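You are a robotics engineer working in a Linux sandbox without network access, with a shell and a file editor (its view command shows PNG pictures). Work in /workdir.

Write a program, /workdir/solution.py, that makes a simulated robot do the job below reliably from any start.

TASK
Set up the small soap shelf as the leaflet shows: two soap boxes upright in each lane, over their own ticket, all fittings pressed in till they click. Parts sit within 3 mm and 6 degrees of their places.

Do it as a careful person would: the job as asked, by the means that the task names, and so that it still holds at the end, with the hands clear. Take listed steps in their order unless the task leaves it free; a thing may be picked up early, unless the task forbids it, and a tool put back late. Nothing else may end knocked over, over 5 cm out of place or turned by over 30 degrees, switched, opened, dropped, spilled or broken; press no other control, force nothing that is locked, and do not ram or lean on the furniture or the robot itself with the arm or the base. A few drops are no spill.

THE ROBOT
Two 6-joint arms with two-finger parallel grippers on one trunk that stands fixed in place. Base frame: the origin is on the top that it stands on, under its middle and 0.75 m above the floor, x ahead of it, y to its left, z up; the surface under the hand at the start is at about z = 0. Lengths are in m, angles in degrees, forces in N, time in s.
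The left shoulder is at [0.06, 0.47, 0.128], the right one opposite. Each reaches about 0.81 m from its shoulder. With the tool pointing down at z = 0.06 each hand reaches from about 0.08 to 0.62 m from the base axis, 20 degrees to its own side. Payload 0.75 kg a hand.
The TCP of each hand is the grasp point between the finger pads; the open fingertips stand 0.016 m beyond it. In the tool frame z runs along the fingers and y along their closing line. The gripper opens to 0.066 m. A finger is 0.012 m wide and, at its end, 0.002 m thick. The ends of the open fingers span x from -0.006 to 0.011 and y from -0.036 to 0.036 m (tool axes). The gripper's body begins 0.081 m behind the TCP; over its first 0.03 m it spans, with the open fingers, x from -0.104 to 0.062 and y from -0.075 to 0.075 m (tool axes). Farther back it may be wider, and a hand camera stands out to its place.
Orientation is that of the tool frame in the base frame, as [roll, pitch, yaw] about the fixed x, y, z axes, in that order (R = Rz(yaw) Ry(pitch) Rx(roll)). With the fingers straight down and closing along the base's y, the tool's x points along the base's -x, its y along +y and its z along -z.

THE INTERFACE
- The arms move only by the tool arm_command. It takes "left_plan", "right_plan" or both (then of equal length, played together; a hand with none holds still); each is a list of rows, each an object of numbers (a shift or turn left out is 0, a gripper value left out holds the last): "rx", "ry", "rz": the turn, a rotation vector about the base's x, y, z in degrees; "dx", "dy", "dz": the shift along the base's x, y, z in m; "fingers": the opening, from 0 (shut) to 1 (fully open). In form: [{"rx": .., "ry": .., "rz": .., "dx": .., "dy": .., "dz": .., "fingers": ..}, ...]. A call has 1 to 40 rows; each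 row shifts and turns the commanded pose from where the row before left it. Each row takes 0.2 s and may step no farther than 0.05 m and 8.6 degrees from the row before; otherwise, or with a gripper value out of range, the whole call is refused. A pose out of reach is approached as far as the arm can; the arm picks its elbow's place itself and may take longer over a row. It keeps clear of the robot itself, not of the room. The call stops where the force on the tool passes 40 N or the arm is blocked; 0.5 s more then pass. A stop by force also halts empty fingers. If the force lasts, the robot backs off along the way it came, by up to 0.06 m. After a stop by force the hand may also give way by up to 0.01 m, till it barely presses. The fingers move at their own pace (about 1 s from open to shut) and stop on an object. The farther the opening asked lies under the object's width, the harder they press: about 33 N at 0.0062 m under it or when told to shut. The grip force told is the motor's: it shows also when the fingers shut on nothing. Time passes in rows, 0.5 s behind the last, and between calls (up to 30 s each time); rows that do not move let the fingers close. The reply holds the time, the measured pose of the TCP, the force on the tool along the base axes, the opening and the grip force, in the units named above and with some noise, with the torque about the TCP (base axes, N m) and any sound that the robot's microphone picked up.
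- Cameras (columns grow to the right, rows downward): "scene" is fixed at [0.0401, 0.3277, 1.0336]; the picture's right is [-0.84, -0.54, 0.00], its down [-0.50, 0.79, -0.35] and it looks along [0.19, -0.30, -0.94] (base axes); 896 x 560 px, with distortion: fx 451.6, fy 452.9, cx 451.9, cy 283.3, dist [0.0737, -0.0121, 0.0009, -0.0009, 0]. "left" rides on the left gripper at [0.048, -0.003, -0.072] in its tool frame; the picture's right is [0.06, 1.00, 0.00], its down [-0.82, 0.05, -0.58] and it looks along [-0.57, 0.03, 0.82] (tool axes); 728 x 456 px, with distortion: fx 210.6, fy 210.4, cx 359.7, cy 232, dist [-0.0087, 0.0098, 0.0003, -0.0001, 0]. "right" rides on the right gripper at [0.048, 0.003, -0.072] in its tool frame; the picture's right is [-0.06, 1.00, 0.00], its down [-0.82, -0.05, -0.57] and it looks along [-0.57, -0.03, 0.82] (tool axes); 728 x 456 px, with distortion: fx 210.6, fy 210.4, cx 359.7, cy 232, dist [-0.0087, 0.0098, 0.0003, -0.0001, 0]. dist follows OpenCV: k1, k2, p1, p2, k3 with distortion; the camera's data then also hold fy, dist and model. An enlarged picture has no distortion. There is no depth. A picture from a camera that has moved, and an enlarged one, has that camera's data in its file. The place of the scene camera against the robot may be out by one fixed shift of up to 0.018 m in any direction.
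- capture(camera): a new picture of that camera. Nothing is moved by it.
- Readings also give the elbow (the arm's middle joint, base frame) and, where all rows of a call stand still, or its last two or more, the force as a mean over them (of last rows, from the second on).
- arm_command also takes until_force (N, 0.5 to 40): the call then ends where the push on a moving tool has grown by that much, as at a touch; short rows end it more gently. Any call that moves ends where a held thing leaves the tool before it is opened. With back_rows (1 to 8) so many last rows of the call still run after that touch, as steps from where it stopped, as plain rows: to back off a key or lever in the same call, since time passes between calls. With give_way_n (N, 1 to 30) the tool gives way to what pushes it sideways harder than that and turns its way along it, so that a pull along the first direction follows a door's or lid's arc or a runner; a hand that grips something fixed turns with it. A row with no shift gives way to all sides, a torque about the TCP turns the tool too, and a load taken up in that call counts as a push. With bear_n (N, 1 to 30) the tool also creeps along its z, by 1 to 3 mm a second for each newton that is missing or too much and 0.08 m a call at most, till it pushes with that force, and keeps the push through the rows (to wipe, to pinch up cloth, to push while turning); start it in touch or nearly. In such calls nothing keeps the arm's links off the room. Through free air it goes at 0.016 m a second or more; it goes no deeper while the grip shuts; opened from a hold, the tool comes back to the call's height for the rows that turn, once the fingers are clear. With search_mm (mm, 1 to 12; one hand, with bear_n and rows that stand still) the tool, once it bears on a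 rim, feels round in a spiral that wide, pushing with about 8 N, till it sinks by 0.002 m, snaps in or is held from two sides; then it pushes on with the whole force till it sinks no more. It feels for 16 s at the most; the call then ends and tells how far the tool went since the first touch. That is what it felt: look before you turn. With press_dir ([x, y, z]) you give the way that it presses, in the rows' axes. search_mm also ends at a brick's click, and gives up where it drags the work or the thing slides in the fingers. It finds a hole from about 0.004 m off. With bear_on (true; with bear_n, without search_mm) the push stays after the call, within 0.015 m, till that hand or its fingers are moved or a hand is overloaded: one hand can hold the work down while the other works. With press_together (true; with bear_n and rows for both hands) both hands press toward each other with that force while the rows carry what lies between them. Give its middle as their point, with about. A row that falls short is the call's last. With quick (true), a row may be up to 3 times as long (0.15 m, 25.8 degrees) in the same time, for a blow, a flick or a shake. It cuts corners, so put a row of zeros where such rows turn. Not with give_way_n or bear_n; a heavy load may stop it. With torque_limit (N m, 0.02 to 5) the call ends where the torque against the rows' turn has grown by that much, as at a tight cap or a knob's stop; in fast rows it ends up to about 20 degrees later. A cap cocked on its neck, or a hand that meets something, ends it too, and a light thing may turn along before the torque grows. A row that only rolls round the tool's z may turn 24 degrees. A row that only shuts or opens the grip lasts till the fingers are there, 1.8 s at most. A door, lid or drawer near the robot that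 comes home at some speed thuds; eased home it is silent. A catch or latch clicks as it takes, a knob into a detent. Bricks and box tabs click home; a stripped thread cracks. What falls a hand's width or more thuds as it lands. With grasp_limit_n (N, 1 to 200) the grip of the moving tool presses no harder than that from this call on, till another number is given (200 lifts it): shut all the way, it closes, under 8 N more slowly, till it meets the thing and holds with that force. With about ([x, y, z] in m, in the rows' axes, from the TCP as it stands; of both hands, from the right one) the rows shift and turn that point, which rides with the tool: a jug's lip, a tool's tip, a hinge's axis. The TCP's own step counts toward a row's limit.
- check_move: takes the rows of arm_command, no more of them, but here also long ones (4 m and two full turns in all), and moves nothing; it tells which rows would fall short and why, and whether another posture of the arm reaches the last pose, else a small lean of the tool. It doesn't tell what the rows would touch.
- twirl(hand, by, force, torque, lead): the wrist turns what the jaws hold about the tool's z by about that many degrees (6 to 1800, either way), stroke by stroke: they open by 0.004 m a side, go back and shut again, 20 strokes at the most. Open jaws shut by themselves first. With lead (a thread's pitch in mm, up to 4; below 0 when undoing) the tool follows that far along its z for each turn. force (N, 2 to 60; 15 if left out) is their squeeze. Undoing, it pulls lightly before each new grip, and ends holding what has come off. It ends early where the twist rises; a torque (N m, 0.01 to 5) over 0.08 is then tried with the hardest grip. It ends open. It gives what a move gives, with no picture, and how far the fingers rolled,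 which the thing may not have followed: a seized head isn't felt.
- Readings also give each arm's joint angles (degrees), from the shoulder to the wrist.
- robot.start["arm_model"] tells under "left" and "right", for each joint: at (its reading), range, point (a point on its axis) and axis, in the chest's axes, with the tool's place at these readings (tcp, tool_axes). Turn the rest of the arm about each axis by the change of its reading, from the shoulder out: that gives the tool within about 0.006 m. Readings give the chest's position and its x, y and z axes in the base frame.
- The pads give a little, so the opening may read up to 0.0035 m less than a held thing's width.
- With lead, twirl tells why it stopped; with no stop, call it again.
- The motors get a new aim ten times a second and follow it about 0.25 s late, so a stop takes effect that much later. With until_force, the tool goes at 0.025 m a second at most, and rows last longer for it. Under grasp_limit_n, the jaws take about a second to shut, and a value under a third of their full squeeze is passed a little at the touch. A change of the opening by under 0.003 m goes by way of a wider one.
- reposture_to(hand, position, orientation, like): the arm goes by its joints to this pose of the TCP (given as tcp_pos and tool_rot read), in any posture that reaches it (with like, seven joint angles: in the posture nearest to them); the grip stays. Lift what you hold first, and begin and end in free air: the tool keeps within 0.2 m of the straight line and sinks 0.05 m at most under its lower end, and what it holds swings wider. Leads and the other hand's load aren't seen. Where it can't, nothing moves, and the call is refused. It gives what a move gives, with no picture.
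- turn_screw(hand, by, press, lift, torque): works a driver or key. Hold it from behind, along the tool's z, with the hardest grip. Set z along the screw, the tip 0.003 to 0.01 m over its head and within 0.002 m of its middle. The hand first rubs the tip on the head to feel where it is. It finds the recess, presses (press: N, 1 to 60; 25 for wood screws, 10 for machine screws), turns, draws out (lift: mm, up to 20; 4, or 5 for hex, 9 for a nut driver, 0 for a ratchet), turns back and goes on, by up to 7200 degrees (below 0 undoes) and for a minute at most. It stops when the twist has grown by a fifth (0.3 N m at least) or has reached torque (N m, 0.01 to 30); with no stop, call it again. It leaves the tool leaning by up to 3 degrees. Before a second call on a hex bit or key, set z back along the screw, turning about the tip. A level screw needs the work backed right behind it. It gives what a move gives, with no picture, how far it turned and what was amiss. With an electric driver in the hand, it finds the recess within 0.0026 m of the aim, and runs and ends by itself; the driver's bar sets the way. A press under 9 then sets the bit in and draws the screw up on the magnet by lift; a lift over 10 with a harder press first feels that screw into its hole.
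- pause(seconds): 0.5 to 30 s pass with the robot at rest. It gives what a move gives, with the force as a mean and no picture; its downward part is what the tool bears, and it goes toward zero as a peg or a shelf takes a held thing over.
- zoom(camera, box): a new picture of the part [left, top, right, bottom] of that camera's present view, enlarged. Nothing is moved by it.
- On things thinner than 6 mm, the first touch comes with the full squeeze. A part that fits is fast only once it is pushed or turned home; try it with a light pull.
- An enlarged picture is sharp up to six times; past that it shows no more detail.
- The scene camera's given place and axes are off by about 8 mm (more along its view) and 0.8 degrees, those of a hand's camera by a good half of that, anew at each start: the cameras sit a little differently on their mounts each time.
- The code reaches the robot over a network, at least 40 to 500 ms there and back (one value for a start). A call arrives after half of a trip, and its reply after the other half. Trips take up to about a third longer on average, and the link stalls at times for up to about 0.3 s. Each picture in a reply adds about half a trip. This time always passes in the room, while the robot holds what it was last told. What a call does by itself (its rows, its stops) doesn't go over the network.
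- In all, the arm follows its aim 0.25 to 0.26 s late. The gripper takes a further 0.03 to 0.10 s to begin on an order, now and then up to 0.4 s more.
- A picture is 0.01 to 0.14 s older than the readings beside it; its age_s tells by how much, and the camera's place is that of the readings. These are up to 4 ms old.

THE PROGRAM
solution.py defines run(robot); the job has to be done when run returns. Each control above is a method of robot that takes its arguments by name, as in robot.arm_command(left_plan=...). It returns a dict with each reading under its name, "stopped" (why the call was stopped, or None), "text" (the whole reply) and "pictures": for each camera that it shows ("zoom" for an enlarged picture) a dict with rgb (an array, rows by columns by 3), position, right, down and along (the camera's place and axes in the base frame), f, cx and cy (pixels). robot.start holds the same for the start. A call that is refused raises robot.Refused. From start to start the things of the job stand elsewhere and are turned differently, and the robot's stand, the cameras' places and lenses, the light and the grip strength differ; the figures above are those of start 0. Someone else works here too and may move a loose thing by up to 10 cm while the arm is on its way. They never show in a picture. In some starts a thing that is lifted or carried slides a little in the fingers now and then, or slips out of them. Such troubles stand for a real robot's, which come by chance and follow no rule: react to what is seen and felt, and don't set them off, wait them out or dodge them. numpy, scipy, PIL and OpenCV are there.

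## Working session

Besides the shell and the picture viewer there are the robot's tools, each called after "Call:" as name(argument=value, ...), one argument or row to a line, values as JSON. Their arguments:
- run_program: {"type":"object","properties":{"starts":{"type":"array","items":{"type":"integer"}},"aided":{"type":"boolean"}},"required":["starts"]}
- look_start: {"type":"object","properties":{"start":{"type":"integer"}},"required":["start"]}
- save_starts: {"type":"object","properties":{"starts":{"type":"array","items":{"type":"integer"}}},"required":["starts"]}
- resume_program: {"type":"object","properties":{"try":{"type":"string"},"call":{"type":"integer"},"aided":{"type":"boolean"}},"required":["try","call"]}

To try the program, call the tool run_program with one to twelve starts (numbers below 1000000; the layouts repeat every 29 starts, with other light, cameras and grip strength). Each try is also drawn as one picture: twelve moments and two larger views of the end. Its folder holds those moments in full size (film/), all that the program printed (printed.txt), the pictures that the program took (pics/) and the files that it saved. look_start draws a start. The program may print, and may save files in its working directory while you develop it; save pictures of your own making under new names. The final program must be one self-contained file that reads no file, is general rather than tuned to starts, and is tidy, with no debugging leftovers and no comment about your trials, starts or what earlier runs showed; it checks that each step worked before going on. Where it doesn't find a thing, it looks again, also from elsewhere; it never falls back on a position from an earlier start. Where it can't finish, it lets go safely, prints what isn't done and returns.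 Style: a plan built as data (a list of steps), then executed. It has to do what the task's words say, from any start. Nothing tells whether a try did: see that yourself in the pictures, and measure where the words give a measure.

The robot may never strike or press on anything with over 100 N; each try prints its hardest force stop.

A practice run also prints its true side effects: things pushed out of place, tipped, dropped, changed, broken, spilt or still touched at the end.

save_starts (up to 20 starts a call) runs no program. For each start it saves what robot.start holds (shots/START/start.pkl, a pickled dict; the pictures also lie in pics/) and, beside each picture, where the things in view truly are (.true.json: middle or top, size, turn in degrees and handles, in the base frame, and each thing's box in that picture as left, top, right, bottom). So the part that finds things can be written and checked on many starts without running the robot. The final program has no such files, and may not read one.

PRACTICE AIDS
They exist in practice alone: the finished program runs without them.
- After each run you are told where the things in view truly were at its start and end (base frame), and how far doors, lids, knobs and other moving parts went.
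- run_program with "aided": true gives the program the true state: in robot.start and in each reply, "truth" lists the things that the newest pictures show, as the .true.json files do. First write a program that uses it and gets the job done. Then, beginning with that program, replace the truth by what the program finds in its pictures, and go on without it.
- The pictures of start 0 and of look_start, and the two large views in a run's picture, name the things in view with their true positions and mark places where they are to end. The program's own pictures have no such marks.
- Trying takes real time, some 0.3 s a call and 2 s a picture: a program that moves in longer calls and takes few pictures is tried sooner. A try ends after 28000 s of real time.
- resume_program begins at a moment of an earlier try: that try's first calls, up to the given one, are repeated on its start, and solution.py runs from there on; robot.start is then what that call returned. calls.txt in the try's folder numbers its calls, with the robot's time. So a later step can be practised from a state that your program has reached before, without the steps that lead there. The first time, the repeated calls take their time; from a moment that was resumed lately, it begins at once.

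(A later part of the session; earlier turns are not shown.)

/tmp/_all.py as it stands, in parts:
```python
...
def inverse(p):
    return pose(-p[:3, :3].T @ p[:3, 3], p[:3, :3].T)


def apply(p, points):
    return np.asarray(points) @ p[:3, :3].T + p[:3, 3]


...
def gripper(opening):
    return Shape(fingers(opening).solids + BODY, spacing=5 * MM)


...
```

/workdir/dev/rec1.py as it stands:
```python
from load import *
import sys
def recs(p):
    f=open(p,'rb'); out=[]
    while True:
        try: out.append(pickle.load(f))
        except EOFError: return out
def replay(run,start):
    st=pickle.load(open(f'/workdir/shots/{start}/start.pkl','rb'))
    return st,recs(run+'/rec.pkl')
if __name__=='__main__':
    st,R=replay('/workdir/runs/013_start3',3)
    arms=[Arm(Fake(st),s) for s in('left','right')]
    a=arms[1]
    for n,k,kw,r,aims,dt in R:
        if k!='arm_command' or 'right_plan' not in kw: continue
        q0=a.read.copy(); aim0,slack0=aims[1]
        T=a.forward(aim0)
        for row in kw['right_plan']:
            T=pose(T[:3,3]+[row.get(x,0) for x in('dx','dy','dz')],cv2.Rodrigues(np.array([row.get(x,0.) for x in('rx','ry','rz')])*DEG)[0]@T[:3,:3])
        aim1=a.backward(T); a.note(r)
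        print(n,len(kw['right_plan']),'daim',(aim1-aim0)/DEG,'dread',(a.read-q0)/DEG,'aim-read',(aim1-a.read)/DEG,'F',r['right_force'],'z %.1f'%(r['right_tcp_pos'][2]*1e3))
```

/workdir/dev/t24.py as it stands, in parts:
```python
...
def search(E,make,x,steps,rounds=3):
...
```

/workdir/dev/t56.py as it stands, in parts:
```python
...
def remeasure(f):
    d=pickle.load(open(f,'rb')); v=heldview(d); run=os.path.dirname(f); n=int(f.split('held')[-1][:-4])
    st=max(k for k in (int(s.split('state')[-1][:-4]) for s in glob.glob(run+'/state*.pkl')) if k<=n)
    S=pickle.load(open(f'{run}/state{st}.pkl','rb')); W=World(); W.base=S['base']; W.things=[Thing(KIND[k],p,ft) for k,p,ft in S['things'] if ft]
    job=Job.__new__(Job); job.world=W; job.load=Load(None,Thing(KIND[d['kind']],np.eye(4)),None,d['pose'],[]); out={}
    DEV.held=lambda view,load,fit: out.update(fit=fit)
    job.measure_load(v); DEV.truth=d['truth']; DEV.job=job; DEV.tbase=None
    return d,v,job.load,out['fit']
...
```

Call:
run_program(
  starts=[40,48,47,43,36,42,39,45],
  aided=true,
)

```text
start 40: the program ran to its end; ended at 1057 s after 578 calls; force stops 1, the hardest at 40 N; side effects: none; picture: runs/037_start40/film.png
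truly, at the start (base frame, m): slotted shelf base middle [0.378, 0.05, 0.011], turned -90.0 degrees; lavender soap box middle [0.506, -0.371, 0.026], turned 176.0 degrees; lavender soap box middle [0.294, -0.18, 0.026], turned 110.0 degrees; olive soap box middle [0.4, -0.285, 0.026], turned -80.0 degrees; olive soap box middle [0.499, -0.166, 0.026], turned 67.0 degrees; orange soap box middle [0.167, -0.2, 0.026], turned -106.0 degrees; orange soap box middle [0.204, -0.059, 0.026], turned -101.0 degrees; lane divider middle [0.229, 0.254, 0.023], turned -95.0 degrees; lane divider middle [0.329, 0.297, 0.023], turned -83.0 degrees; lane divider middle [0.272, 0.399, 0.023], turned -114.0 degrees; lane divider middle [0.209, 0.166, 0.023], turned 87.0 degrees; front fence middle [0.666, 0.497, 0.014], turned 56.0 degrees; back stop middle [0.334, 0.533, 0.028], turned -23.0 degrees; lavender price ticket middle [0.464, 0.263, 0.016], turned 44.0 degrees; front fence middle [0.453, 0.341, 0.014], turned 70.0 degrees; back stop middle [0.22, 0.475, 0.028], turned 44.0 degrees
truly, at the end (base frame, m): slotted shelf base middle [0.378, 0.05, 0.011], turned -90.0 degrees; lavender soap box middle [0.393, 0.132, 0.047], turned 90.0 degrees; lavender soap box middle [0.359, 0.132, 0.047], turned 90.0 degrees; olive soap box middle [0.361, 0.051, 0.047], turned 90.0 degrees; olive soap box middle [0.391, 0.05, 0.047], turned 90.0 degrees; orange soap box middle [0.359, -0.035, 0.047], turned -90.0 degrees; orange soap box middle [0.392, -0.035, 0.047], turned 90.0 degrees; lane divider middle [0.392, -0.076, 0.037], turned 90.0 degrees; lane divider middle [0.392, 0.008, 0.037], turned 90.0 degrees; lane divider middle [0.392, 0.176, 0.037], turned -90.0 degrees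; lane divider middle [0.392, 0.092, 0.037], turned 90.0 degrees; front fence middle [0.342, -0.034, 0.028], turned -89.0 degrees; back stop middle [0.423, 0.05, 0.042], turned -90.0 degrees; lavender price ticket middle [0.313, 0.134, 0.03], turned -90.0 degrees; front fence middle [0.342, 0.05, 0.028], turned -90.0 degrees; back stop middle [0.423, -0.034, 0.042], turned -90.0 degrees
At the olive box at 0, -18 mm on the base: the olive box has slid in the fingers.
At the lavender box at -84, 13.5 mm on the base: the lavender box sits askew between the fingers.
At the lavender ticket at -84, -64.7 mm on the base: stopped in row 2 (left hand): the force on the tool passed its limit at 40 N (the readings are from after the stop).
20 of 20 parts are in place.
cpu 141

start 48: the program ran to its end; ended at 1091 s after 606 calls; force stops 0; side effects: none; picture: runs/037_start48/film.png
truly, at the start (base frame, m): slotted shelf base middle [0.378, 0.0, 0.011], turned -90.0 degrees; lavender soap box middle [0.621, -0.317, 0.026], turned -83.0 degrees; lavender soap box middle [0.191, -0.118, 0.026], turned -17.0 degrees; olive soap box middle [0.386, -0.333, 0.026], turned -150.0 degrees; olive soap box middle [0.327, -0.22, 0.026], turned -168.0 degrees; orange soap box middle [0.204, -0.223, 0.026], turned -85.0 degrees; orange soap box middle [0.467, -0.228, 0.026], turned -117.0 degrees; lane divider middle [0.177, 0.13, 0.023], turned 14.0 degrees; lane divider middle [0.381, 0.259, 0.023], turned -170.0 degrees; lane divider middle [0.645, 0.358, 0.023], turned -24.0 degrees; lane divider middle [0.388, 0.397, 0.023], turned -177.0 degrees; front fence middle [0.513, 0.514, 0.014], turned 72.0 degrees; back stop middle [0.5, 0.285, 0.028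], turned -163.0 degrees; lavender price ticket middle [0.176, -0.047, 0.016], turned 39.0 degrees; front fence middle [0.462, 0.369, 0.014], turned -153.0 degrees; back stop middle [0.239, 0.489, 0.028], turned 8.0 degrees
truly, at the end (base frame, m): slotted shelf base middle [0.378, 0.0, 0.011], turned -90.0 degrees; lavender soap box middle [0.392, 0.084, 0.047], turned -89.0 degrees; lavender soap box middle [0.359, 0.083, 0.047], turned -90.0 degrees; olive soap box middle [0.36, 0.001, 0.047], turned -90.0 degrees; olive soap box middle [0.391, -0.001, 0.047], turned 90.0 degrees; orange soap box middle [0.391, -0.086, 0.047], turned 89.0 degrees; orange soap box middle [0.359, -0.083, 0.047], turned -90.0 degrees; lane divider middle [0.392, 0.126, 0.037], turned 90.0 degrees; lane divider middle [0.392, -0.042, 0.037], turned -90.0 degrees; lane divider middle [0.392, -0.126, 0.037], turned 90.0 degrees; lane divider middle [0.392, 0.042, 0.037], turned -90.0 degrees; front fence middle [0.342, 0.084, 0.028], turned 90.0 degrees; back stop middle [0.423, 0.084, 0.042], turned -90.0 degrees; lavender price ticket middle [0.313, 0.084, 0.03], turned -90.0 degrees; front fence middle [0.342, -0.084, 0.028], turned -90.0 degrees; back stop middle [0.423, 0.0, 0.042], turned -90.0 degrees
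At the orange box at 84, -18 mm on the base: the orange box is not where it was.
At the back stop at 0, 44.4 mm on the base: something is in the way of the hand.
At the back stop at 84, 44.4 mm on the base: the back stop has slid in the fingers.
20 of 20 parts are in place.
cpu 147

start 47: the program ran to its end; ended at 1356 s after 657 calls; force stops 0; side effects: none; picture: runs/037_start47/film.png
truly, at the start (base frame, m): slotted shelf base middle [0.328, 0.0, 0.011], turned -90.0 degrees; lavender soap box middle [0.043, -0.252, 0.026], turned -143.0 degrees; lavender soap box middle [0.153, 0.014, 0.026], turned -113.0 degrees; olive soap box middle [0.275, -0.227, 0.026], turned 3.0 degrees; olive soap box middle [0.165, -0.291, 0.026], turned -93.0 degrees; orange soap box middle [0.419, -0.372, 0.026], turned -4.0 degrees; orange soap box middle [0.572, -0.288, 0.026], turned -21.0 degrees; lane divider middle [0.14, 0.155, 0.023], turned 41.0 degrees; lane divider middle [0.236, 0.255, 0.023], turned -1.0 degrees; lane divider middle [0.536, 0.429, 0.023], turned -120.0 degrees; lane divider middle [0.344, 0.334, 0.023], turned -75.0 degrees; front fence middle [0.329, 0.216, 0.014], turned 52.0 degrees; back stop middle [0.611, 0.305, 0.028], turned -115.0 degrees; lavender price ticket middle [0.445, 0.138, 0.016], turned -84.0 degrees; front fence middle [0.541, 0.34, 0.014], turned -43.0 degrees; back stop middle [0.331, 0.403, 0.028], turned -122.0 degrees
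truly, at the end (base frame, m): slotted shelf base middle [0.328, 0.0, 0.011], turned -90.0 degrees; lavender soap box middle [0.339, 0.083, 0.047], turned 90.0 degrees; lavender soap box middle [0.309, 0.086, 0.047], turned 90.0 degrees; olive soap box middle [0.34, -0.001, 0.047], turned 88.0 degrees; olive soap box middle [0.309, -0.001, 0.047], turned -90.0 degrees; orange soap box middle [0.309, -0.084, 0.047], turned -90.0 degrees; orange soap box middle [0.341, -0.084, 0.047], turned -90.0 degrees; lane divider middle [0.342, 0.042, 0.037], turned 90.0 degrees; lane divider middle [0.342, -0.042, 0.037], turned -90.0 degrees; lane divider middle [0.342, 0.126, 0.037], turned -90.0 degrees; lane divider middle [0.342, -0.126, 0.037], turned -90.0 degrees; front fence middle [0.292, 0.0, 0.028], turned 90.0 degrees; back stop middle [0.372, -0.084, 0.042], turned -90.0 degrees; lavender price ticket middle [0.263, 0.084, 0.029], turned -90.0 degrees; front fence middle [0.292, 0.084, 0.028], turned -91.0 degrees; back stop middle [0.372, 0.0, 0.042], turned -90.0 degrees
At the lavender box at -84, -18 mm on the base: the lavender box has slid in the fingers.
At the lavender box at -84, -18 mm on the base: the hand has met something on its way down.
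At the lavender box at -84, -18 mm on the base: the lavender box has slid in the fingers.
At the orange box at 84, 13.5 mm on the base: the orange box sits askew between the fingers.
At the back stop at -84, 44.4 mm on the base: the back stop has met the rim of its slot.
At the back stop at -84, 44.4 mm on the base: the back stop has met the rim of its slot.
At the back stop at -84, 44.4 mm on the base: the back stop has met the rim of its slot.
At the back stop at -84, 44.4 mm on the base: the back stop has met the rim of its slot.
At the back stop at -84, 44.4 mm on the base: the back stop does not click.
At the back stop at -84, 44.4 mm on the base: the back stop has slid in the fingers.
20 of 20 parts are in place.
cpu 130

start 43: the program ran to its end; ended at 1018 s after 592 calls; force stops 0; side effects: none; picture: runs/037_start43/film.png
truly, at the start (base frame, m): slotted shelf base middle [0.378, 0.0, 0.011], turned -90.0 degrees; lavender soap box middle [0.479, -0.325, 0.026], turned -12.0 degrees; lavender soap box middle [0.435, -0.242, 0.026], turned 9.0 degrees; olive soap box middle [0.218, -0.453, 0.026], turned 155.0 degrees; olive soap box middle [0.256, -0.299, 0.026], turned -19.0 degrees; orange soap box middle [0.324, -0.398, 0.026], turned -134.0 degrees; orange soap box middle [0.203, -0.187, 0.026], turned -138.0 degrees; lane divider middle [0.201, 0.263, 0.023], turned -131.0 degrees; lane divider middle [0.499, 0.518, 0.023], turned 125.0 degrees; lane divider middle [0.365, 0.263, 0.023], turned -96.0 degrees; lane divider middle [0.225, 0.375, 0.023], turned 78.0 degrees; front fence middle [0.634, 0.271, 0.014], turned 75.0 degrees; back stop middle [0.487, 0.225, 0.028], turned -170.0 degrees; lavender price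 ticket middle [0.369, 0.343, 0.016], turned -151.0 degrees; front fence middle [0.331, 0.432, 0.014], turned 86.0 degrees; back stop middle [0.211, 0.146, 0.028], turned -152.0 degrees
truly, at the end (base frame, m): slotted shelf base middle [0.378, 0.0, 0.011], turned -90.0 degrees; lavender soap box middle [0.392, 0.083, 0.047], turned 89.0 degrees; lavender soap box middle [0.358, 0.084, 0.047], turned -90.0 degrees; olive soap box middle [0.392, 0.0, 0.047], turned 89.0 degrees; olive soap box middle [0.359, 0.0, 0.047], turned 90.0 degrees; orange soap box middle [0.391, -0.084, 0.047], turned -90.0 degrees; orange soap box middle [0.36, -0.082, 0.047], turned -90.0 degrees; lane divider middle [0.392, 0.126, 0.037], turned -90.0 degrees; lane divider middle [0.392, -0.042, 0.037], turned 90.0 degrees; lane divider middle [0.392, -0.126, 0.037], turned 90.0 degrees; lane divider middle [0.392, 0.042, 0.037], turned 90.0 degrees; front fence middle [0.342, -0.084, 0.028], turned -90.0 degrees; back stop middle [0.422, 0.0, 0.042], turned -90.0 degrees; lavender price ticket middle [0.313, 0.084, 0.029], turned -90.0 degrees; front fence middle [0.342, 0.084, 0.028], turned 90.0 degrees; back stop middle [0.422, 0.084, 0.042], turned -90.0 degrees
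At the divider at -126, 14 mm on the base: the divider has slid in the fingers.
20 of 20 parts are in place.
cpu 118

start 36: the program ran to its end; ended at 1114 s after 612 calls; force stops 1, the hardest at 40 N; side effects: none; picture: runs/037_start36/film.png
truly, at the start (base frame, m): slotted shelf base middle [0.179, -0.008, 0.011], turned -84.0 degrees; lavender soap box middle [0.233, -0.398, 0.026], turned -168.0 degrees; lavender soap box middle [0.235, -0.306, 0.026], turned -115.0 degrees; olive soap box middle [0.564, -0.259, 0.026], turned -179.0 degrees; olive soap box middle [0.505, -0.408, 0.026], turned 174.0 degrees; orange soap box middle [0.401, -0.309, 0.026], turned -155.0 degrees; orange soap box middle [0.387, -0.032, 0.026], turned -6.0 degrees; lane divider middle [0.306, 0.357, 0.023], turned -90.0 degrees; lane divider middle [0.235, 0.197, 0.023], turned 93.0 degrees; lane divider middle [0.345, 0.309, 0.023], turned -94.0 degrees; lane divider middle [0.55, 0.372, 0.023], turned -110.0 degrees; front fence middle [0.447, 0.212, 0.014], turned -6.0 degrees; back stop middle [0.446, 0.318, 0.028], turned -4.0 degrees; lavender price ticket middle [0.327, -0.143, 0.016], turned -75.0 degrees; front fence middle [0.301, 0.498, 0.014], turned 74.0 degrees; back stop middle [0.434, 0.385, 0.028], turned 83.0 degrees
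truly, at the end (base frame, m): slotted shelf base middle [0.179, -0.007, 0.011], turned -84.0 degrees; lavender soap box middle [0.185, 0.078, 0.047], turned 94.0 degrees; lavender soap box middle [0.154, 0.074, 0.047], turned 96.0 degrees; olive soap box middle [0.161, -0.009, 0.047], turned 96.0 degrees; olive soap box middle [0.193, -0.005, 0.047], turned -85.0 degrees; orange soap box middle [0.169, -0.091, 0.047], turned -84.0 degrees; orange soap box middle [0.202, -0.088, 0.047], turned 95.0 degrees; lane divider middle [0.189, 0.036, 0.037], turned -84.0 degrees; lane divider middle [0.205, -0.131, 0.037], turned -84.0 degrees; lane divider middle [0.197, -0.048, 0.037], turned -84.0 degrees; lane divider middle [0.18, 0.119, 0.037], turned -84.0 degrees; front fence middle [0.135, 0.073, 0.028], turned -85.0 degrees; back stop middle [0.215, 0.081, 0.042], turned -85.0 degrees; lavender price ticket middle [0.106, 0.07, 0.029], turned -85.0 degrees; front fence middle [0.143, -0.011, 0.028], turned 96.0 degrees; back stop middle [0.223, -0.003, 0.042], turned -85.0 degrees
At the lavender box at -84, -18 mm on the base: the hand has met something on its way down.
At the lavender box at -84, -18 mm on the base: the lavender box has slid in the fingers.
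At the olive box at 0, 13.5 mm on the base: the olive box sits askew between the fingers.
At the lavender ticket at -84, -64.7 mm on the base: stopped in row 9 (right hand): the force on the tool passed its limit at 40 N (the readings are from after the stop).
20 of 20 parts are in place.
cpu 132

start 42: the program ran to its end; ended at 1222 s after 654 calls; force stops 0; side effects: none; picture: runs/037_start42/film.png
truly, at the start (base frame, m): slotted shelf base middle [0.364, 0.001, 0.011], turned -89.0 degrees; lavender soap box middle [0.291, -0.265, 0.026], turned 30.0 degrees; lavender soap box middle [0.455, -0.311, 0.026], turned 62.0 degrees; olive soap box middle [0.616, -0.308, 0.026], turned 85.0 degrees; olive soap box middle [0.405, -0.454, 0.026], turned 174.0 degrees; orange soap box middle [0.146, -0.117, 0.026], turned 5.0 degrees; orange soap box middle [0.44, -0.22, 0.026], turned -4.0 degrees; lane divider middle [0.339, 0.232, 0.023], turned -112.0 degrees; lane divider middle [0.27, 0.38, 0.023], turned -157.0 degrees; lane divider middle [0.176, 0.19, 0.023], turned -27.0 degrees; lane divider middle [0.369, 0.43, 0.023], turned 54.0 degrees; front fence middle [0.619, 0.415, 0.014], turned 61.0 degrees; back stop middle [0.441, 0.235, 0.028], turned -67.0 degrees; lavender price ticket middle [0.407, 0.314, 0.016], turned 98.0 degrees; front fence middle [0.517, 0.331, 0.014], turned 8.0 degrees; back stop middle [0.653, 0.273, 0.028], turned -69.0 degrees
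truly, at the end (base frame, m): slotted shelf base middle [0.364, 0.001, 0.011], turned -89.0 degrees; lavender soap box middle [0.345, 0.086, 0.047], turned -89.0 degrees; lavender soap box middle [0.377, 0.085, 0.047], turned -87.0 degrees; olive soap box middle [0.345, 0.003, 0.047], turned 90.0 degrees; olive soap box middle [0.378, 0.003, 0.047], turned -90.0 degrees; orange soap box middle [0.379, -0.082, 0.047], turned 90.0 degrees; orange soap box middle [0.346, -0.082, 0.047], turned 90.0 degrees; lane divider middle [0.377, 0.128, 0.037], turned -90.0 degrees; lane divider middle [0.378, -0.04, 0.037], turned 91.0 degrees; lane divider middle [0.379, -0.124, 0.037], turned -90.0 degrees; lane divider middle [0.377, 0.044, 0.037], turned 90.0 degrees; front fence middle [0.329, -0.083, 0.028], turned -90.0 degrees; back stop middle [0.407, 0.086, 0.042], turned -90.0 degrees; lavender price ticket middle [0.298, 0.085, 0.03], turned -89.0 degrees; front fence middle [0.328, 0.001, 0.028], turned -90.0 degrees; back stop middle [0.409, -0.082, 0.042], turned -89.0 degrees
At the front fence at -84, -36 mm on the base: the front fence is not where it was.
At the lavender box at -84, 13.5 mm on the base: the lavender box has slid in the fingers.
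At the lavender box at -84, 13.5 mm on the base: the hand has met something on its way down.
At the lavender box at -84, 13.5 mm on the base: the hand has met something on its way down.
At the lavender box at -84, 13.5 mm on the base: the lavender box has slid in the fingers.
At the flag at 134, -65 mm on the base: the flag has met the rim of its slot.
20 of 20 parts are in place.
cpu 153

start 39: the program ran to its end; ended at 1034 s after 597 calls; force stops 0; side effects: none; picture: runs/037_start39/film.png
truly, at the start (base frame, m): slotted shelf base middle [0.328, 0.0, 0.011], turned -90.0 degrees; lavender soap box middle [0.4, -0.404, 0.026], turned 19.0 degrees; lavender soap box middle [0.184, -0.111, 0.026], turned -160.0 degrees; olive soap box middle [0.276, -0.274, 0.026], turned 118.0 degrees; olive soap box middle [0.274, -0.426, 0.026], turned 62.0 degrees; orange soap box middle [0.074, -0.172, 0.026], turned 170.0 degrees; orange soap box middle [0.561, -0.3, 0.026], turned 84.0 degrees; lane divider middle [0.438, 0.502, 0.023], turned -38.0 degrees; lane divider middle [0.303, 0.232, 0.023], turned 69.0 degrees; lane divider middle [0.561, 0.284, 0.023], turned -138.0 degrees; lane divider middle [0.202, 0.39, 0.023], turned -70.0 degrees; front fence middle [0.178, 0.031, 0.014], turned -71.0 degrees; back stop middle [0.582, 0.401, 0.028], turned 63.0 degrees; lavender price ticket middle [0.46, 0.266, 0.016], turned 126.0 degrees; front fence middle [0.315, 0.435, 0.014], turned -13.0 degrees; back stop middle [0.085, 0.09, 0.028], turned -94.0 degrees
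truly, at the end (base frame, m): slotted shelf base middle [0.328, 0.0, 0.011], turned -90.0 degrees; lavender soap box middle [0.342, 0.085, 0.047], turned -92.0 degrees; lavender soap box middle [0.31, 0.086, 0.047], turned -90.0 degrees; olive soap box middle [0.31, 0.0, 0.047], turned -90.0 degrees; olive soap box middle [0.342, 0.0, 0.047], turned -92.0 degrees; orange soap box middle [0.309, -0.082, 0.047], turned 90.0 degrees; orange soap box middle [0.343, -0.082, 0.047], turned -90.0 degrees; lane divider middle [0.342, -0.042, 0.037], turned -90.0 degrees; lane divider middle [0.342, 0.126, 0.037], turned 90.0 degrees; lane divider middle [0.342, -0.126, 0.037], turned -90.0 degrees; lane divider middle [0.342, 0.042, 0.037], turned -90.0 degrees; front fence middle [0.292, 0.084, 0.028], turned -90.0 degrees; back stop middle [0.373, -0.084, 0.042], turned -90.0 degrees; lavender price ticket middle [0.263, 0.085, 0.03], turned -90.0 degrees; front fence middle [0.292, 0.0, 0.028], turned -90.0 degrees; back stop middle [0.373, 0.084, 0.042], turned -90.0 degrees
At the olive box at 0, -18 mm on the base: the hand has met something on its way down.
At the orange ticket at 84, -64.7 mm on the base: the orange ticket is not where it was.
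20 of 20 parts are in place.
cpu 115

start 45: the program ran to its end; ended at 936 s after 532 calls; force stops 0; side effects: lane ticket lavender is still touched; picture: runs/037_start45/film.png
truly, at the start (base frame, m): slotted shelf base middle [0.368, 0.023, 0.011], turned -88.0 degrees; lavender soap box middle [0.51, -0.284, 0.026], turned 54.0 degrees; lavender soap box middle [0.21, 0.033, 0.026], turned -57.0 degrees; olive soap box middle [0.125, -0.123, 0.026], turned -41.0 degrees; olive soap box middle [0.242, -0.318, 0.026], turned 100.0 degrees; orange soap box middle [0.227, -0.117, 0.026], turned 50.0 degrees; orange soap box middle [0.411, -0.381, 0.026], turned 114.0 degrees; lane divider middle [0.17, 0.162, 0.023], turned -127.0 degrees; lane divider middle [0.436, 0.292, 0.023], turned 85.0 degrees; lane divider middle [0.291, 0.503, 0.023], turned -38.0 degrees; lane divider middle [0.518, 0.535, 0.023], turned -102.0 degrees; front fence middle [0.338, 0.381, 0.014], turned -115.0 degrees; back stop middle [0.226, 0.369, 0.028], turned -155.0 degrees; lavender price ticket middle [0.499, 0.023, 0.016], turned 112.0 degrees; front fence middle [0.565, 0.316, 0.014], turned 128.0 degrees; back stop middle [0.505, 0.178, 0.028], turned -70.0 degrees
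truly, at the end (base frame, m): slotted shelf base middle [0.368, 0.023, 0.011], turned -89.0 degrees; lavender soap box middle [0.381, 0.108, 0.047], turned 91.0 degrees; lavender soap box middle [0.347, 0.105, 0.047], turned -88.0 degrees; olive soap box middle [0.349, 0.023, 0.047], turned -89.0 degrees; olive soap box middle [0.381, 0.021, 0.047], turned -89.0 degrees; orange soap box middle [0.352, -0.061, 0.047], turned 91.0 degrees; orange soap box middle [0.384, -0.061, 0.047], turned 90.0 degrees; lane divider middle [0.383, -0.018, 0.037], turned 92.0 degrees; lane divider middle [0.379, 0.15, 0.037], turned 92.0 degrees; lane divider middle [0.386, -0.102, 0.037], turned -89.0 degrees; lane divider middle [0.381, 0.066, 0.037], turned -88.0 degrees; front fence middle [0.332, 0.022, 0.028], turned 92.0 degrees; back stop middle [0.411, 0.108, 0.042], turned -89.0 degrees; lavender price ticket middle [0.18, 0.305, 0.051], turned -118.0 degrees; front fence middle [0.335, -0.062, 0.028], turned 91.0 degrees; back stop middle [0.413, 0.024, 0.042], turned -88.0 degrees
At the divider at 126, 14 mm on the base: the divider has slid in the fingers.
At the lavender ticket at -84, -64.7 mm on the base: the lavender ticket has slid in the fingers.
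At the lavender ticket at -84, -64.7 mm on the base: the lavender ticket has slid in the fingers.
At the lavender ticket at -84, -64.7 mm on the base: there is no room to set the lavender ticket down.
At the lavender ticket at -84, -64.7 mm on the base: there is no room to set the lavender ticket down.
At the lavender ticket at -84, -64.7 mm on the base: there is no room to set the lavender ticket down.
At the lavender ticket at -84, -64.7 mm on the base: there is no room to set the lavender ticket down.
At the lavender ticket at -84, -64.7 mm on the base: there is no room to set the lavender ticket down.
At the lavender ticket at -84, -64.7 mm on the base: there is no room to set the lavender ticket down.
At the lavender ticket at -84, -64.7 mm on the base: there is no room to set the lavender ticket down.
At the lavender ticket at -84, -64.7 mm on the base: there is no room to set the lavender ticket down.
Giving up: the lavender ticket at -84, -64.7 mm on the base could not be placed.
While letting go: there is no room to set the lavender ticket down.
While letting go: there is no room to set the lavender ticket down.
While letting go: there is no room to set the lavender ticket down.
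Not done: the lavender ticket at -84, -64.7 mm on the base.
Not done: the olive ticket at 0, -64.7 mm on the base.
Not done: the orange ticket at 84, -64.7 mm on the base.
Not done: the flag at 134, -65 mm on the base.
16 of 20 parts are in place.
cpu 144
```

```bash
cd /workdir; awk '/^#.*lavender ticket/,0' runs/037_start45/log.txt | cut -c1-200 | head -60; cd dev; python3 fin.py ../runs/037_* | cut -c1-330
```

```text
#21 call 507 t=844 the lavender ticket at -84, -64.7 mm on the base left RELAY to [180.0 300.0 0.0] from [497.3 21.4 15.5] tips (15, 0, 5) slant 15/15
  seen 0.92 101 [0.2 -0.9 -0.2 -0.1 -0.1 0.8] | true-mine [0.8 -1.7 0.7] yaw 0.4 tilt 0 vs 0.2
    at [0.8 0.8 1.8] [0.2 -0.3 0.0] F [1.8 2.0 0.9] 
    at [0.7 0.8 3.0] [0.3 -0.4 0.1] F [1.9 0.7 1.8] 
    at [-0.5 -0.0 0.0] [-0.3 0.3 0.1] F [-1.2 0.1 1.8] 
  gripped 15.0 of 16 F 33.5
  held 0.48 40 [4.9 0.3 -13.4 0.7 -15.1 0.3] open 15.0 | true-mine [-1.0 -2.0 -2.6] yaw 2.0 tilt 37 vs 15.2
  TROUBLE at call 518: the lavender ticket has slid in the fingers; open 15.0 tips [172.8 288.1 44.2]
  held 0.94 78 [2.1 0.0 -1.7 0.4 -17.3 1.5] open 15.0 | true-mine [1.5 -1.5 0.2] yaw 0.6 tilt 22 vs 17.4
  TROUBLE at call 521: the lavender ticket has slid in the fingers; open 15.0 tips [172.9 289.3 53.5]
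  TROUBLE at call 522: there is no room to set the lavender ticket down; open 14.9 tips [173.1 288.7 53.1]
  TROUBLE at call 523: there is no room to set the lavender ticket down; open 14.9 tips [173.3 288.8 53.1]
  TROUBLE at call 524: there is no room to set the lavender ticket down; open 14.9 tips [173.3 288.9 53.0]
  TROUBLE at call 525: there is no room to set the lavender ticket down; open 14.9 tips [173.3 289.1 53.0]
  TROUBLE at call 526: there is no room to set the lavender ticket down; open 14.9 tips [173.3 289.3 52.7]
  TROUBLE at call 527: there is no room to set the lavender ticket down; open 14.9 tips [173.3 289.4 52.7]
  TROUBLE at call 528: there is no room to set the lavender ticket down; open 14.9 tips [173.3 289.4 52.7]
  TROUBLE at call 529: there is no room to set the lavender ticket down; open 14.9 tips [173.3 289.3 52.6]
/037_start36 boxes [0.8 1.6 0.1]0 [0.1 -0.1 0.1]0 [-1.5 -0.7 0.1]0 [0.1 1.4 0.1]-2 [-0.5 0.6 0.1]-1 [-1.0 0.9 0.1]-1 | odd [] unseen [6, 15, 17, 18]
/037_start39 boxes [-2.0 -0.0 0.1]0 [-0.0 -0.0 0.1]0 [-2.0 -1.0 0.1]0 [-1.0 0.5 0.1]-2 [0.0 0.5 0.1]-2 [-2.0 1.5 0.1]0 | odd [] unseen [6, 14, 18]
/037_start40 boxes [2.0 -1.0 0.1]0 [-1.0 1.0 0.1]0 [1.0 -1.0 0.1]0 [2.0 1.5 0.1]0 [0.0 -0.5 0.1]0 [1.0 0.5 0.1]0 | odd [] unseen [4, 13, 17, 18]
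/037_start42 boxes [-1.3 0.5 0.1]0 [-2.3 -1.0 0.1]-1 [-1.3 -1.4 0.1]-1 [0.2 1.0 0.1]2 [-1.8 0.5 0.1]-1 [-0.8 0.0 0.1]-1 | odd [] unseen [4, 14, 18]
/037_start43 boxes [0.0 -2.0 0.1]0 [-0.0 -1.0 0.1]0 [-2.0 -0.0 0.1]0 [1.0 0.5 0.1]-1 [0.0 0.5 0.1]-1 [0.0 -0.5 0.1]0 | odd [] unseen [5, 15, 17, 18]
/037_start45 boxes [1.6 -1.6 0.1]1 [-0.3 -1.0 0.1]0 [-0.3 0.5 0.1]0 [-0.8 1.0 0.1]0 [2.2 -0.5 0.1]0 [0.3 1.0 0.1]-1 | odd [(3, 532, '[-0.7 1.8 0.0]', 0, 0), (6, 532, '[0.4 1.5 0.5]', 0, 0)] unseen [4, 15, 16, 17, 18]
/037_start47 boxes [-2.0 -1.0 0.1]0 [1.0 -1.0 0.1]0 [0.0 -1.0 0.1]0 [1.0 -2.5 0.1]0 [1.0 -1.5 0.1]-2 [0.0 -0.5 0.1]0 | odd [(13, 454, '[1.0 4.6 7.0]', 0, 1)] unseen [6, 17, 18]
/037_start48 boxes [1.0 -1.0 0.1]0 [-1.0 -0.0 0.1]0 [-1.0 -1.0 0.1]0 [0.0 0.5 0.1]1 [1.0 -0.5 0.1]0 [2.0 -0.5 0.1]-1 | odd [] unseen [5, 15, 17, 18]
```

```bash
cd /workdir/dev; cat > t66.py <<'E'
from t56 import *
d,v,load,fit=remeasure('../runs/037_start45/held521.pkl')
h=inverse(load.pose); print('tips in part',f1(apply(h,TIPS)/MM),'tool z',h[:3,2].round(2),'low',apply(h,gripper(32).corners)[:,2].min())
ims=[cv2.imread(f'../runs/037_start45/{n}') for n in ('v21a.jpg','v21b.jpg')]
cv2.imwrite('m.png',np.hstack([i[40:400,100:640] for i in ims]))
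E
python3 t66.py
```

```text
tips in part [16.5 -0.5 12.5] tool z [-0.74  0.   -0.68] low -0.0020690322348728696
```

View /workdir/dev/m.png

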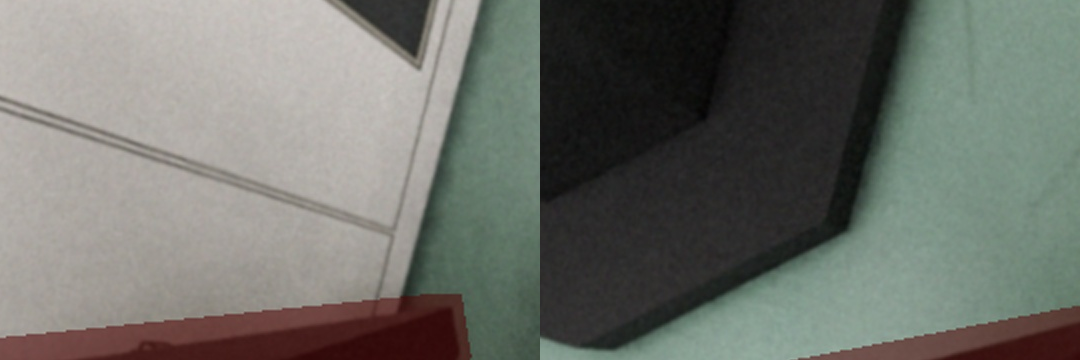

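```bash
cd /workdir; cat > dev/tr.py <<'E'
import sys,re
run,pat=sys.argv[1:3]
for blk in open(f'/workdir/runs/{run}/log.txt').read().split('\n#'):
    if re.search(pat,blk.split('\n')[0]) and ('TROUBLE' in blk or len(sys.argv)>3):
        L=blk.split('\n'); i=[k for k,l in enumerate(L) if 'gripped' in l]
        L=L[:2]+L[i[0]:] if i and not any('TROUBLE' in l for l in L[:i[0]]) else L
        print('\n'.join(l[:150].rstrip() for l in L))
E
python3 dev/tr.py 037_start40 ticket; python3 dev/tr.py 037_start36 ticket; python3 dev/tr.py 037_start47 'stop at -84' all
```

```text
20 call 486 t=868 the lavender ticket at -84, -64.7 mm on the base left final from [465.6 265.3 15.5] tips (0, 1, 12) slant 0/0
  seen 0.89 135 [-0.4 0.3 -0.1 -0.1 -0.2 -0.7] | true-mine [-0.7 -1.0 0.6] yaw -0.1 tilt 0 vs 0.2
  gripped 52.9 of 54 F 32.8
  held 0.90 64 [-0.1 -0.2 -0.1 0.3 0.2 -0.1] open 52.9 | true-mine [0.3 -0.8 0.2] yaw 0.1 tilt 0 vs 0.3
  base 0.70 326 [-0.2 0.3 -0.5 0.0 0.1 0.0]
    at [-1.5 0.7 -1.2] [-0.2 0.1 0.2] F [1.8 1.6 2.1]
    at [-0.2 0.5 -0.3] [0.1 0.2 -0.3] F [-3.4 -3.0 0.0]
    at [0.6 -1.7 1.0] [-0.1 -0.1 0.0] F [1.0 1.5 2.6]
    at [-0.3 -0.7 -0.6] [0.1 0.2 -0.1] F [-3.7 -3.4 -0.4]
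    at [1.0 1.4 5.3] [0.1 -0.4 0.0] F [-1.3 -1.1 10.8]
    >> call 503 arm_command stopped in row 2 (left hand): the force on the tool passed its limit at 40 N (the readings
  TROUBLE at call 503: stopped in row 2 (left hand): the force on the tool passed its limit at 40 N (the readings are from after the stop); open 52.9
  held 0.79 56 [-0.4 0.1 -0.2 0.3 0.3 -0.4] open 52.9 | true-mine [0.8 -0.1 0.9] yaw 0.2 tilt 1 vs 0.6
  base 0.66 312 [-0.2 0.1 -0.5 0.0 0.1 0.1]
    at [0.1 -0.0 1.3] [0.1 -0.0 -0.1] F [1.4 1.7 1.6]
    at [0.8 0.4 0.9] [0.1 -0.0 -0.1] F [0.9 1.2 2.8]
    at [-0.3 1.1 3.6] [0.3 -0.1 -0.3] F [-3.2 -1.3 9.9]
    at [-0.2 0.9 2.1] [0.3 -0.3 -0.2] F [-0.7 1.3 9.3]
    >> call 512 arm_command  : snap
    at [-0.2 0.9 -0.2] [0.4 -0.3 -0.3] F [3.4 3.4 15.7]
    at [-0.2 1.0 -0.2] [0.5 -0.2 -0.3] F [1.7 1.9 10.2]
    at [0.0 0.9 -0.1] [0.5 -0.3 -0.3] F [-1.3 -1.7 -0.5] released
20 call 500 t=912 the lavender ticket at -84, -64.7 mm on the base right final from [327.6 -143.1 15.5] tips (0, 1, 12) slant 5/5
  seen 0.75 92 [0.4 -1.3 -0.2 -0.1 0.0 -0.5] | true-mine [0.3 -0.3 0.7] yaw 0.2 tilt 0 vs 0.1
  gripped 52.8 of 54 F 32.1
  held 0.96 50 [-0.2 -0.6 -0.5 -0.2 0.1 0.1] open 52.8 | true-mine [-0.6 0.8 1.5] yaw -0.0 tilt 0 vs 0.4
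  base 0.68 408 [0.4 -0.2 -0.7 -0.1 -0.0 -0.0]
    at [-0.5 -0.9 2.3] [-0.3 0.2 0.3] F [-1.4 0.3 1.8]
    at [0.4 1.0 0.5] [0.1 0.0 0.0] F [-1.8 -0.3 1.5]
    at [1.6 0.7 0.0] [0.1 -0.1 -0.1] F [-1.7 0.4 3.0]
    at [-0.6 0.6 -1.1] [0.0 0.1 -0.2] F [9.3 -1.3 -1.5]
    at [-1.7 0.4 4.8] [0.0 0.3 -0.3] F [-1.8 -0.4 13.4]
    >> call 516 arm_command stopped in row 9 (right hand): the force on the tool passed its limit at 40 N (the reading
  TROUBLE at call 516: stopped in row 9 (right hand): the force on the tool passed its limit at 40 N (the readings are from after the stop); open 52.8
  held 0.96 50 [-0.0 -0.1 0.0 -0.0 0.0 -0.1] open 52.8 | true-mine [-0.0 1.1 2.1] yaw -0.2 tilt 0 vs 0.3
  base 0.70 436 [0.1 -0.4 -0.5 -0.1 0.0 -0.1]
    at [1.0 -0.7 2.8] [0.1 0.3 -0.0] F [-1.7 0.3 1.9]
    at [0.3 0.1 0.9] [0.2 0.1 -0.0] F [8.0 -1.3 -0.8]
    at [-1.0 0.5 0.5] [-0.1 0.3 0.1] F [-2.6 0.5 2.2]
    at [-0.3 -0.7 3.4] [-0.1 0.2 0.2] F [1.5 -0.4 7.7]
    at [-0.1 -0.5 2.5] [-0.1 0.2 -0.1] F [1.6 -0.2 9.7]
    >> call 526 arm_command  : snap
    at [-0.3 -0.8 -1.1] [-0.2 -0.0 -0.1] F [-0.6 1.5 10.0]
    at [-0.3 -0.7 -1.1] [-0.3 -0.0 -0.1] F [3.2 1.1 8.2]
    at [-2.0 -0.5 2.5] [-0.3 0.3 -0.2] F [-1.6 0.9 -0.1] released
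16 call 415 t=582 the back stop at -84, 44.4 mm on the base left final from [322.3 410.2 28.0] tips (0, 7.5, 29) slant 0/0
  seen 0.98 186 [1.0 -0.8 -0.3 -0.5 -0.1 -1.1] | true-mine [0.3 -0.7 0.3] yaw 0.6 tilt 0 vs 0.5
  gripped 3.0 of 4 F 24.0
  held 0.92 121 [0.9 -2.8 0.7 -0.5 -0.5 0.1] open 3.0 | true-mine [0.1 -0.8 4.9] yaw 0.1 tilt 0 vs 0.7
  base 0.71 307 [0.3 -0.6 -1.4 -0.1 -0.1 -0.2]
    at [1.1 -0.4 1.2] [-0.1 -0.2 -0.1] F [0.5 0.9 2.1]
    at [-0.9 0.4 -1.3] [-0.5 0.6 -0.1] F [1.7 1.5 0.9]
    at [0.6 0.5 8.1] [0.3 -0.3 0.2] F [-1.8 -1.5 16.4]
    wiggle
    at [1.8 -0.9 7.1] [0.5 -0.5 -0.0] F [-3.9 -3.6 11.1]
    wiggle
    at [1.3 -1.4 6.7] [0.3 -0.4 -0.0] F [-4.9 -4.1 11.0]
    at [1.2 -1.4 6.4] [0.3 -0.4 -0.0] F [-2.0 -2.3 15.5]
  TROUBLE at call 432: the back stop has met the rim of its slot; open 3.0 tips [378.6 91.3 46.5]
    >> call 433 arm_command  : snap
    >> call 434 arm_command  : pop
  held 0.92 120 [0.1 -1.0 1.3 -1.0 -0.2 0.2] open 3.0 | true-mine [0.2 -0.5 3.6] yaw 0.6 tilt 0 vs 1.0
  base 0.74 343 [0.2 -0.2 -1.1 -0.0 -0.0 -0.3]
    at [0.3 0.1 0.8] [-0.0 0.1 -0.1] F [-1.6 -0.7 0.5]
    at [0.6 0.7 0.1] [-0.4 0.6 -0.2] F [0.7 1.7 2.3]
    at [0.7 0.1 8.8] [0.3 -0.3 -0.1] F [-1.5 -2.2 17.9]
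  TROUBLE at call 439: the back stop has met the rim of its slot; open 3.0 tips [381.0 92.1 48.1]
  held 0.89 115 [-0.1 -0.2 0.7 0.1 0.1 0.1] open 3.0 | true-mine [0.0 -0.3 2.9] yaw 0.1 tilt 1 vs 0.8
  base 0.74 362 [0.4 -0.4 -1.2 -0.1 -0.0 -0.2]
    at [1.0 -0.2 -1.4] [0.0 -0.0 -0.1] F [-0.1 0.7 2.5]
    at [1.0 0.1 0.1] [-0.5 0.7 -0.1] F [-0.0 -0.1 1.5]
    at [1.1 0.1 9.6] [0.4 -0.5 0.2] F [-0.6 -1.9 17.2]
  TROUBLE at call 446: the back stop has met the rim of its slot; open 3.0 tips [381.1 91.5 48.1]
  held 0.97 125 [-0.1 -0.3 0.4 -0.1 0.1 0.1] open 3.0 | true-mine [0.3 -0.2 2.8] yaw -0.1 tilt 1 vs 0.2
  base 0.72 332 [0.6 -0.3 -1.4 -0.1 -0.1 -0.2]
    at [-0.2 -0.1 0.9] [-0.1 0.0 0.1] F [-0.5 0.7 1.7]
    at [-0.5 1.1 -0.5] [-0.5 0.5 0.0] F [0.4 1.7 8.8]
    at [0.6 0.9 10.0] [0.6 -0.1 0.1] F [-2.2 -0.5 18.6]
  TROUBLE at call 453: the back stop has met the rim of its slot; open 3.0 tips [382.3 91.7 47.8]
  held 1.00 130 [-0.3 0.4 0.2 0.3 0.4 0.1] open 3.0 | true-mine [0.2 -0.6 2.2] yaw -0.4 tilt 0 vs 0.5
    at [-0.9 0.3 -0.9] [-0.0 -0.0 0.4] F [0.2 -0.4 2.2]
    at [-0.2 0.5 -0.2] [-0.1 0.2 0.1] F [-0.3 0.3 2.9]
    at [1.4 0.5 2.4] [0.2 -0.4 -0.1] F [-2.8 -1.3 21.5]
    at [2.1 0.6 2.3] [0.4 -0.8 -0.2] F [-2.1 -1.8 27.7]
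    at [2.4 0.9 2.6] [0.6 -0.8 -0.2] F [0.7 -1.0 14.1]
    at [2.5 0.9 2.6] [0.6 -0.9 -0.2] F [-1.1 -0.9 0.0] released
17 call 464 t=944 the back stop at -84, 44.4 mm on the base left final from [438.0 330.1 28.0] tips (0, 7.5, 29) slant 5/5
  seen 0.98 171 [-0.0 0.8 -0.2 0.3 0.2 -1.5] | far
  gripped 3.0 of 4 F 23.7
  held 0.81 66 [-0.2 1.4 0.1 1.7 0.2 -0.1] open 3.0 | far
  base 0.69 403 [-0.3 -1.1 -0.3 -0.2 0.2 -0.2]
    at [0.6 0.1 0.6] [0.2 -0.1 0.1] F [0.6 0.7 1.8]
    at [0.0 0.7 -1.1] [-0.7 0.5 0.1] F [-0.1 1.7 1.3]
    at [0.0 3.2 4.0] [0.3 -0.0 -0.1] F [1.5 5.6 12.5]
    at [0.2 3.9 2.9] [0.6 -0.2 -0.2] F [4.1 5.4 13.3]
    at [-0.1 4.0 2.6] [0.9 -0.0 -0.3] F [6.5 5.8 15.3]
    at [-0.1 4.7 1.7] [1.2 -0.1 -0.3] F [4.2 4.7 17.3]
    at [-0.1 4.7 1.7] [1.3 -0.0 -0.3] F [9.4 7.7 23.7]
    at [-0.1 4.8 1.4] [1.4 -0.1 -0.4] F [9.0 7.3 27.9]
  TROUBLE at call 482: the back stop does not click; open 3.0 tips [380.2 92.5 42.8]
  held 0.96 65 [-0.2 -5.4 3.8 -10.3 0.2 0.1] open 3.0 | far
  TROUBLE at call 486: the back stop has slid in the fingers; open 3.0 tips [380.4 92.3 100.1]
  held 0.90 61 [-0.2 -0.1 0.4 -0.6 0.1 -0.3] open 3.0 | far
  base 0.64 346 [-0.2 -0.7 -0.2 -0.1 0.2 -0.1]
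    at [-2.2 2.7 2.0] [0.2 0.0 0.6] F [1.1 0.8 2.1]
    at [0.3 -0.9 -0.1] [0.0 0.1 -0.0] F [0.3 -0.2 1.6]
    at [0.5 -0.1 0.2] [-0.5 0.4 -0.1] F [-0.4 1.0 2.1]
    at [1.2 -0.2 8.4] [0.3 -0.1 -0.5] F [-0.5 0.1 17.5]
    >> call 494 arm_command  : snap
    wiggle
    at [0.2 2.1 2.5] [0.6 -0.1 -0.1] F [1.5 1.9 13.5]
    at [0.2 2.1 2.5] [0.6 -0.1 -0.1] F [-2.3 -1.6 8.7]
    at [0.1 2.2 2.8] [0.6 -0.1 -0.1] F [-0.5 -0.4 0.6] released
```

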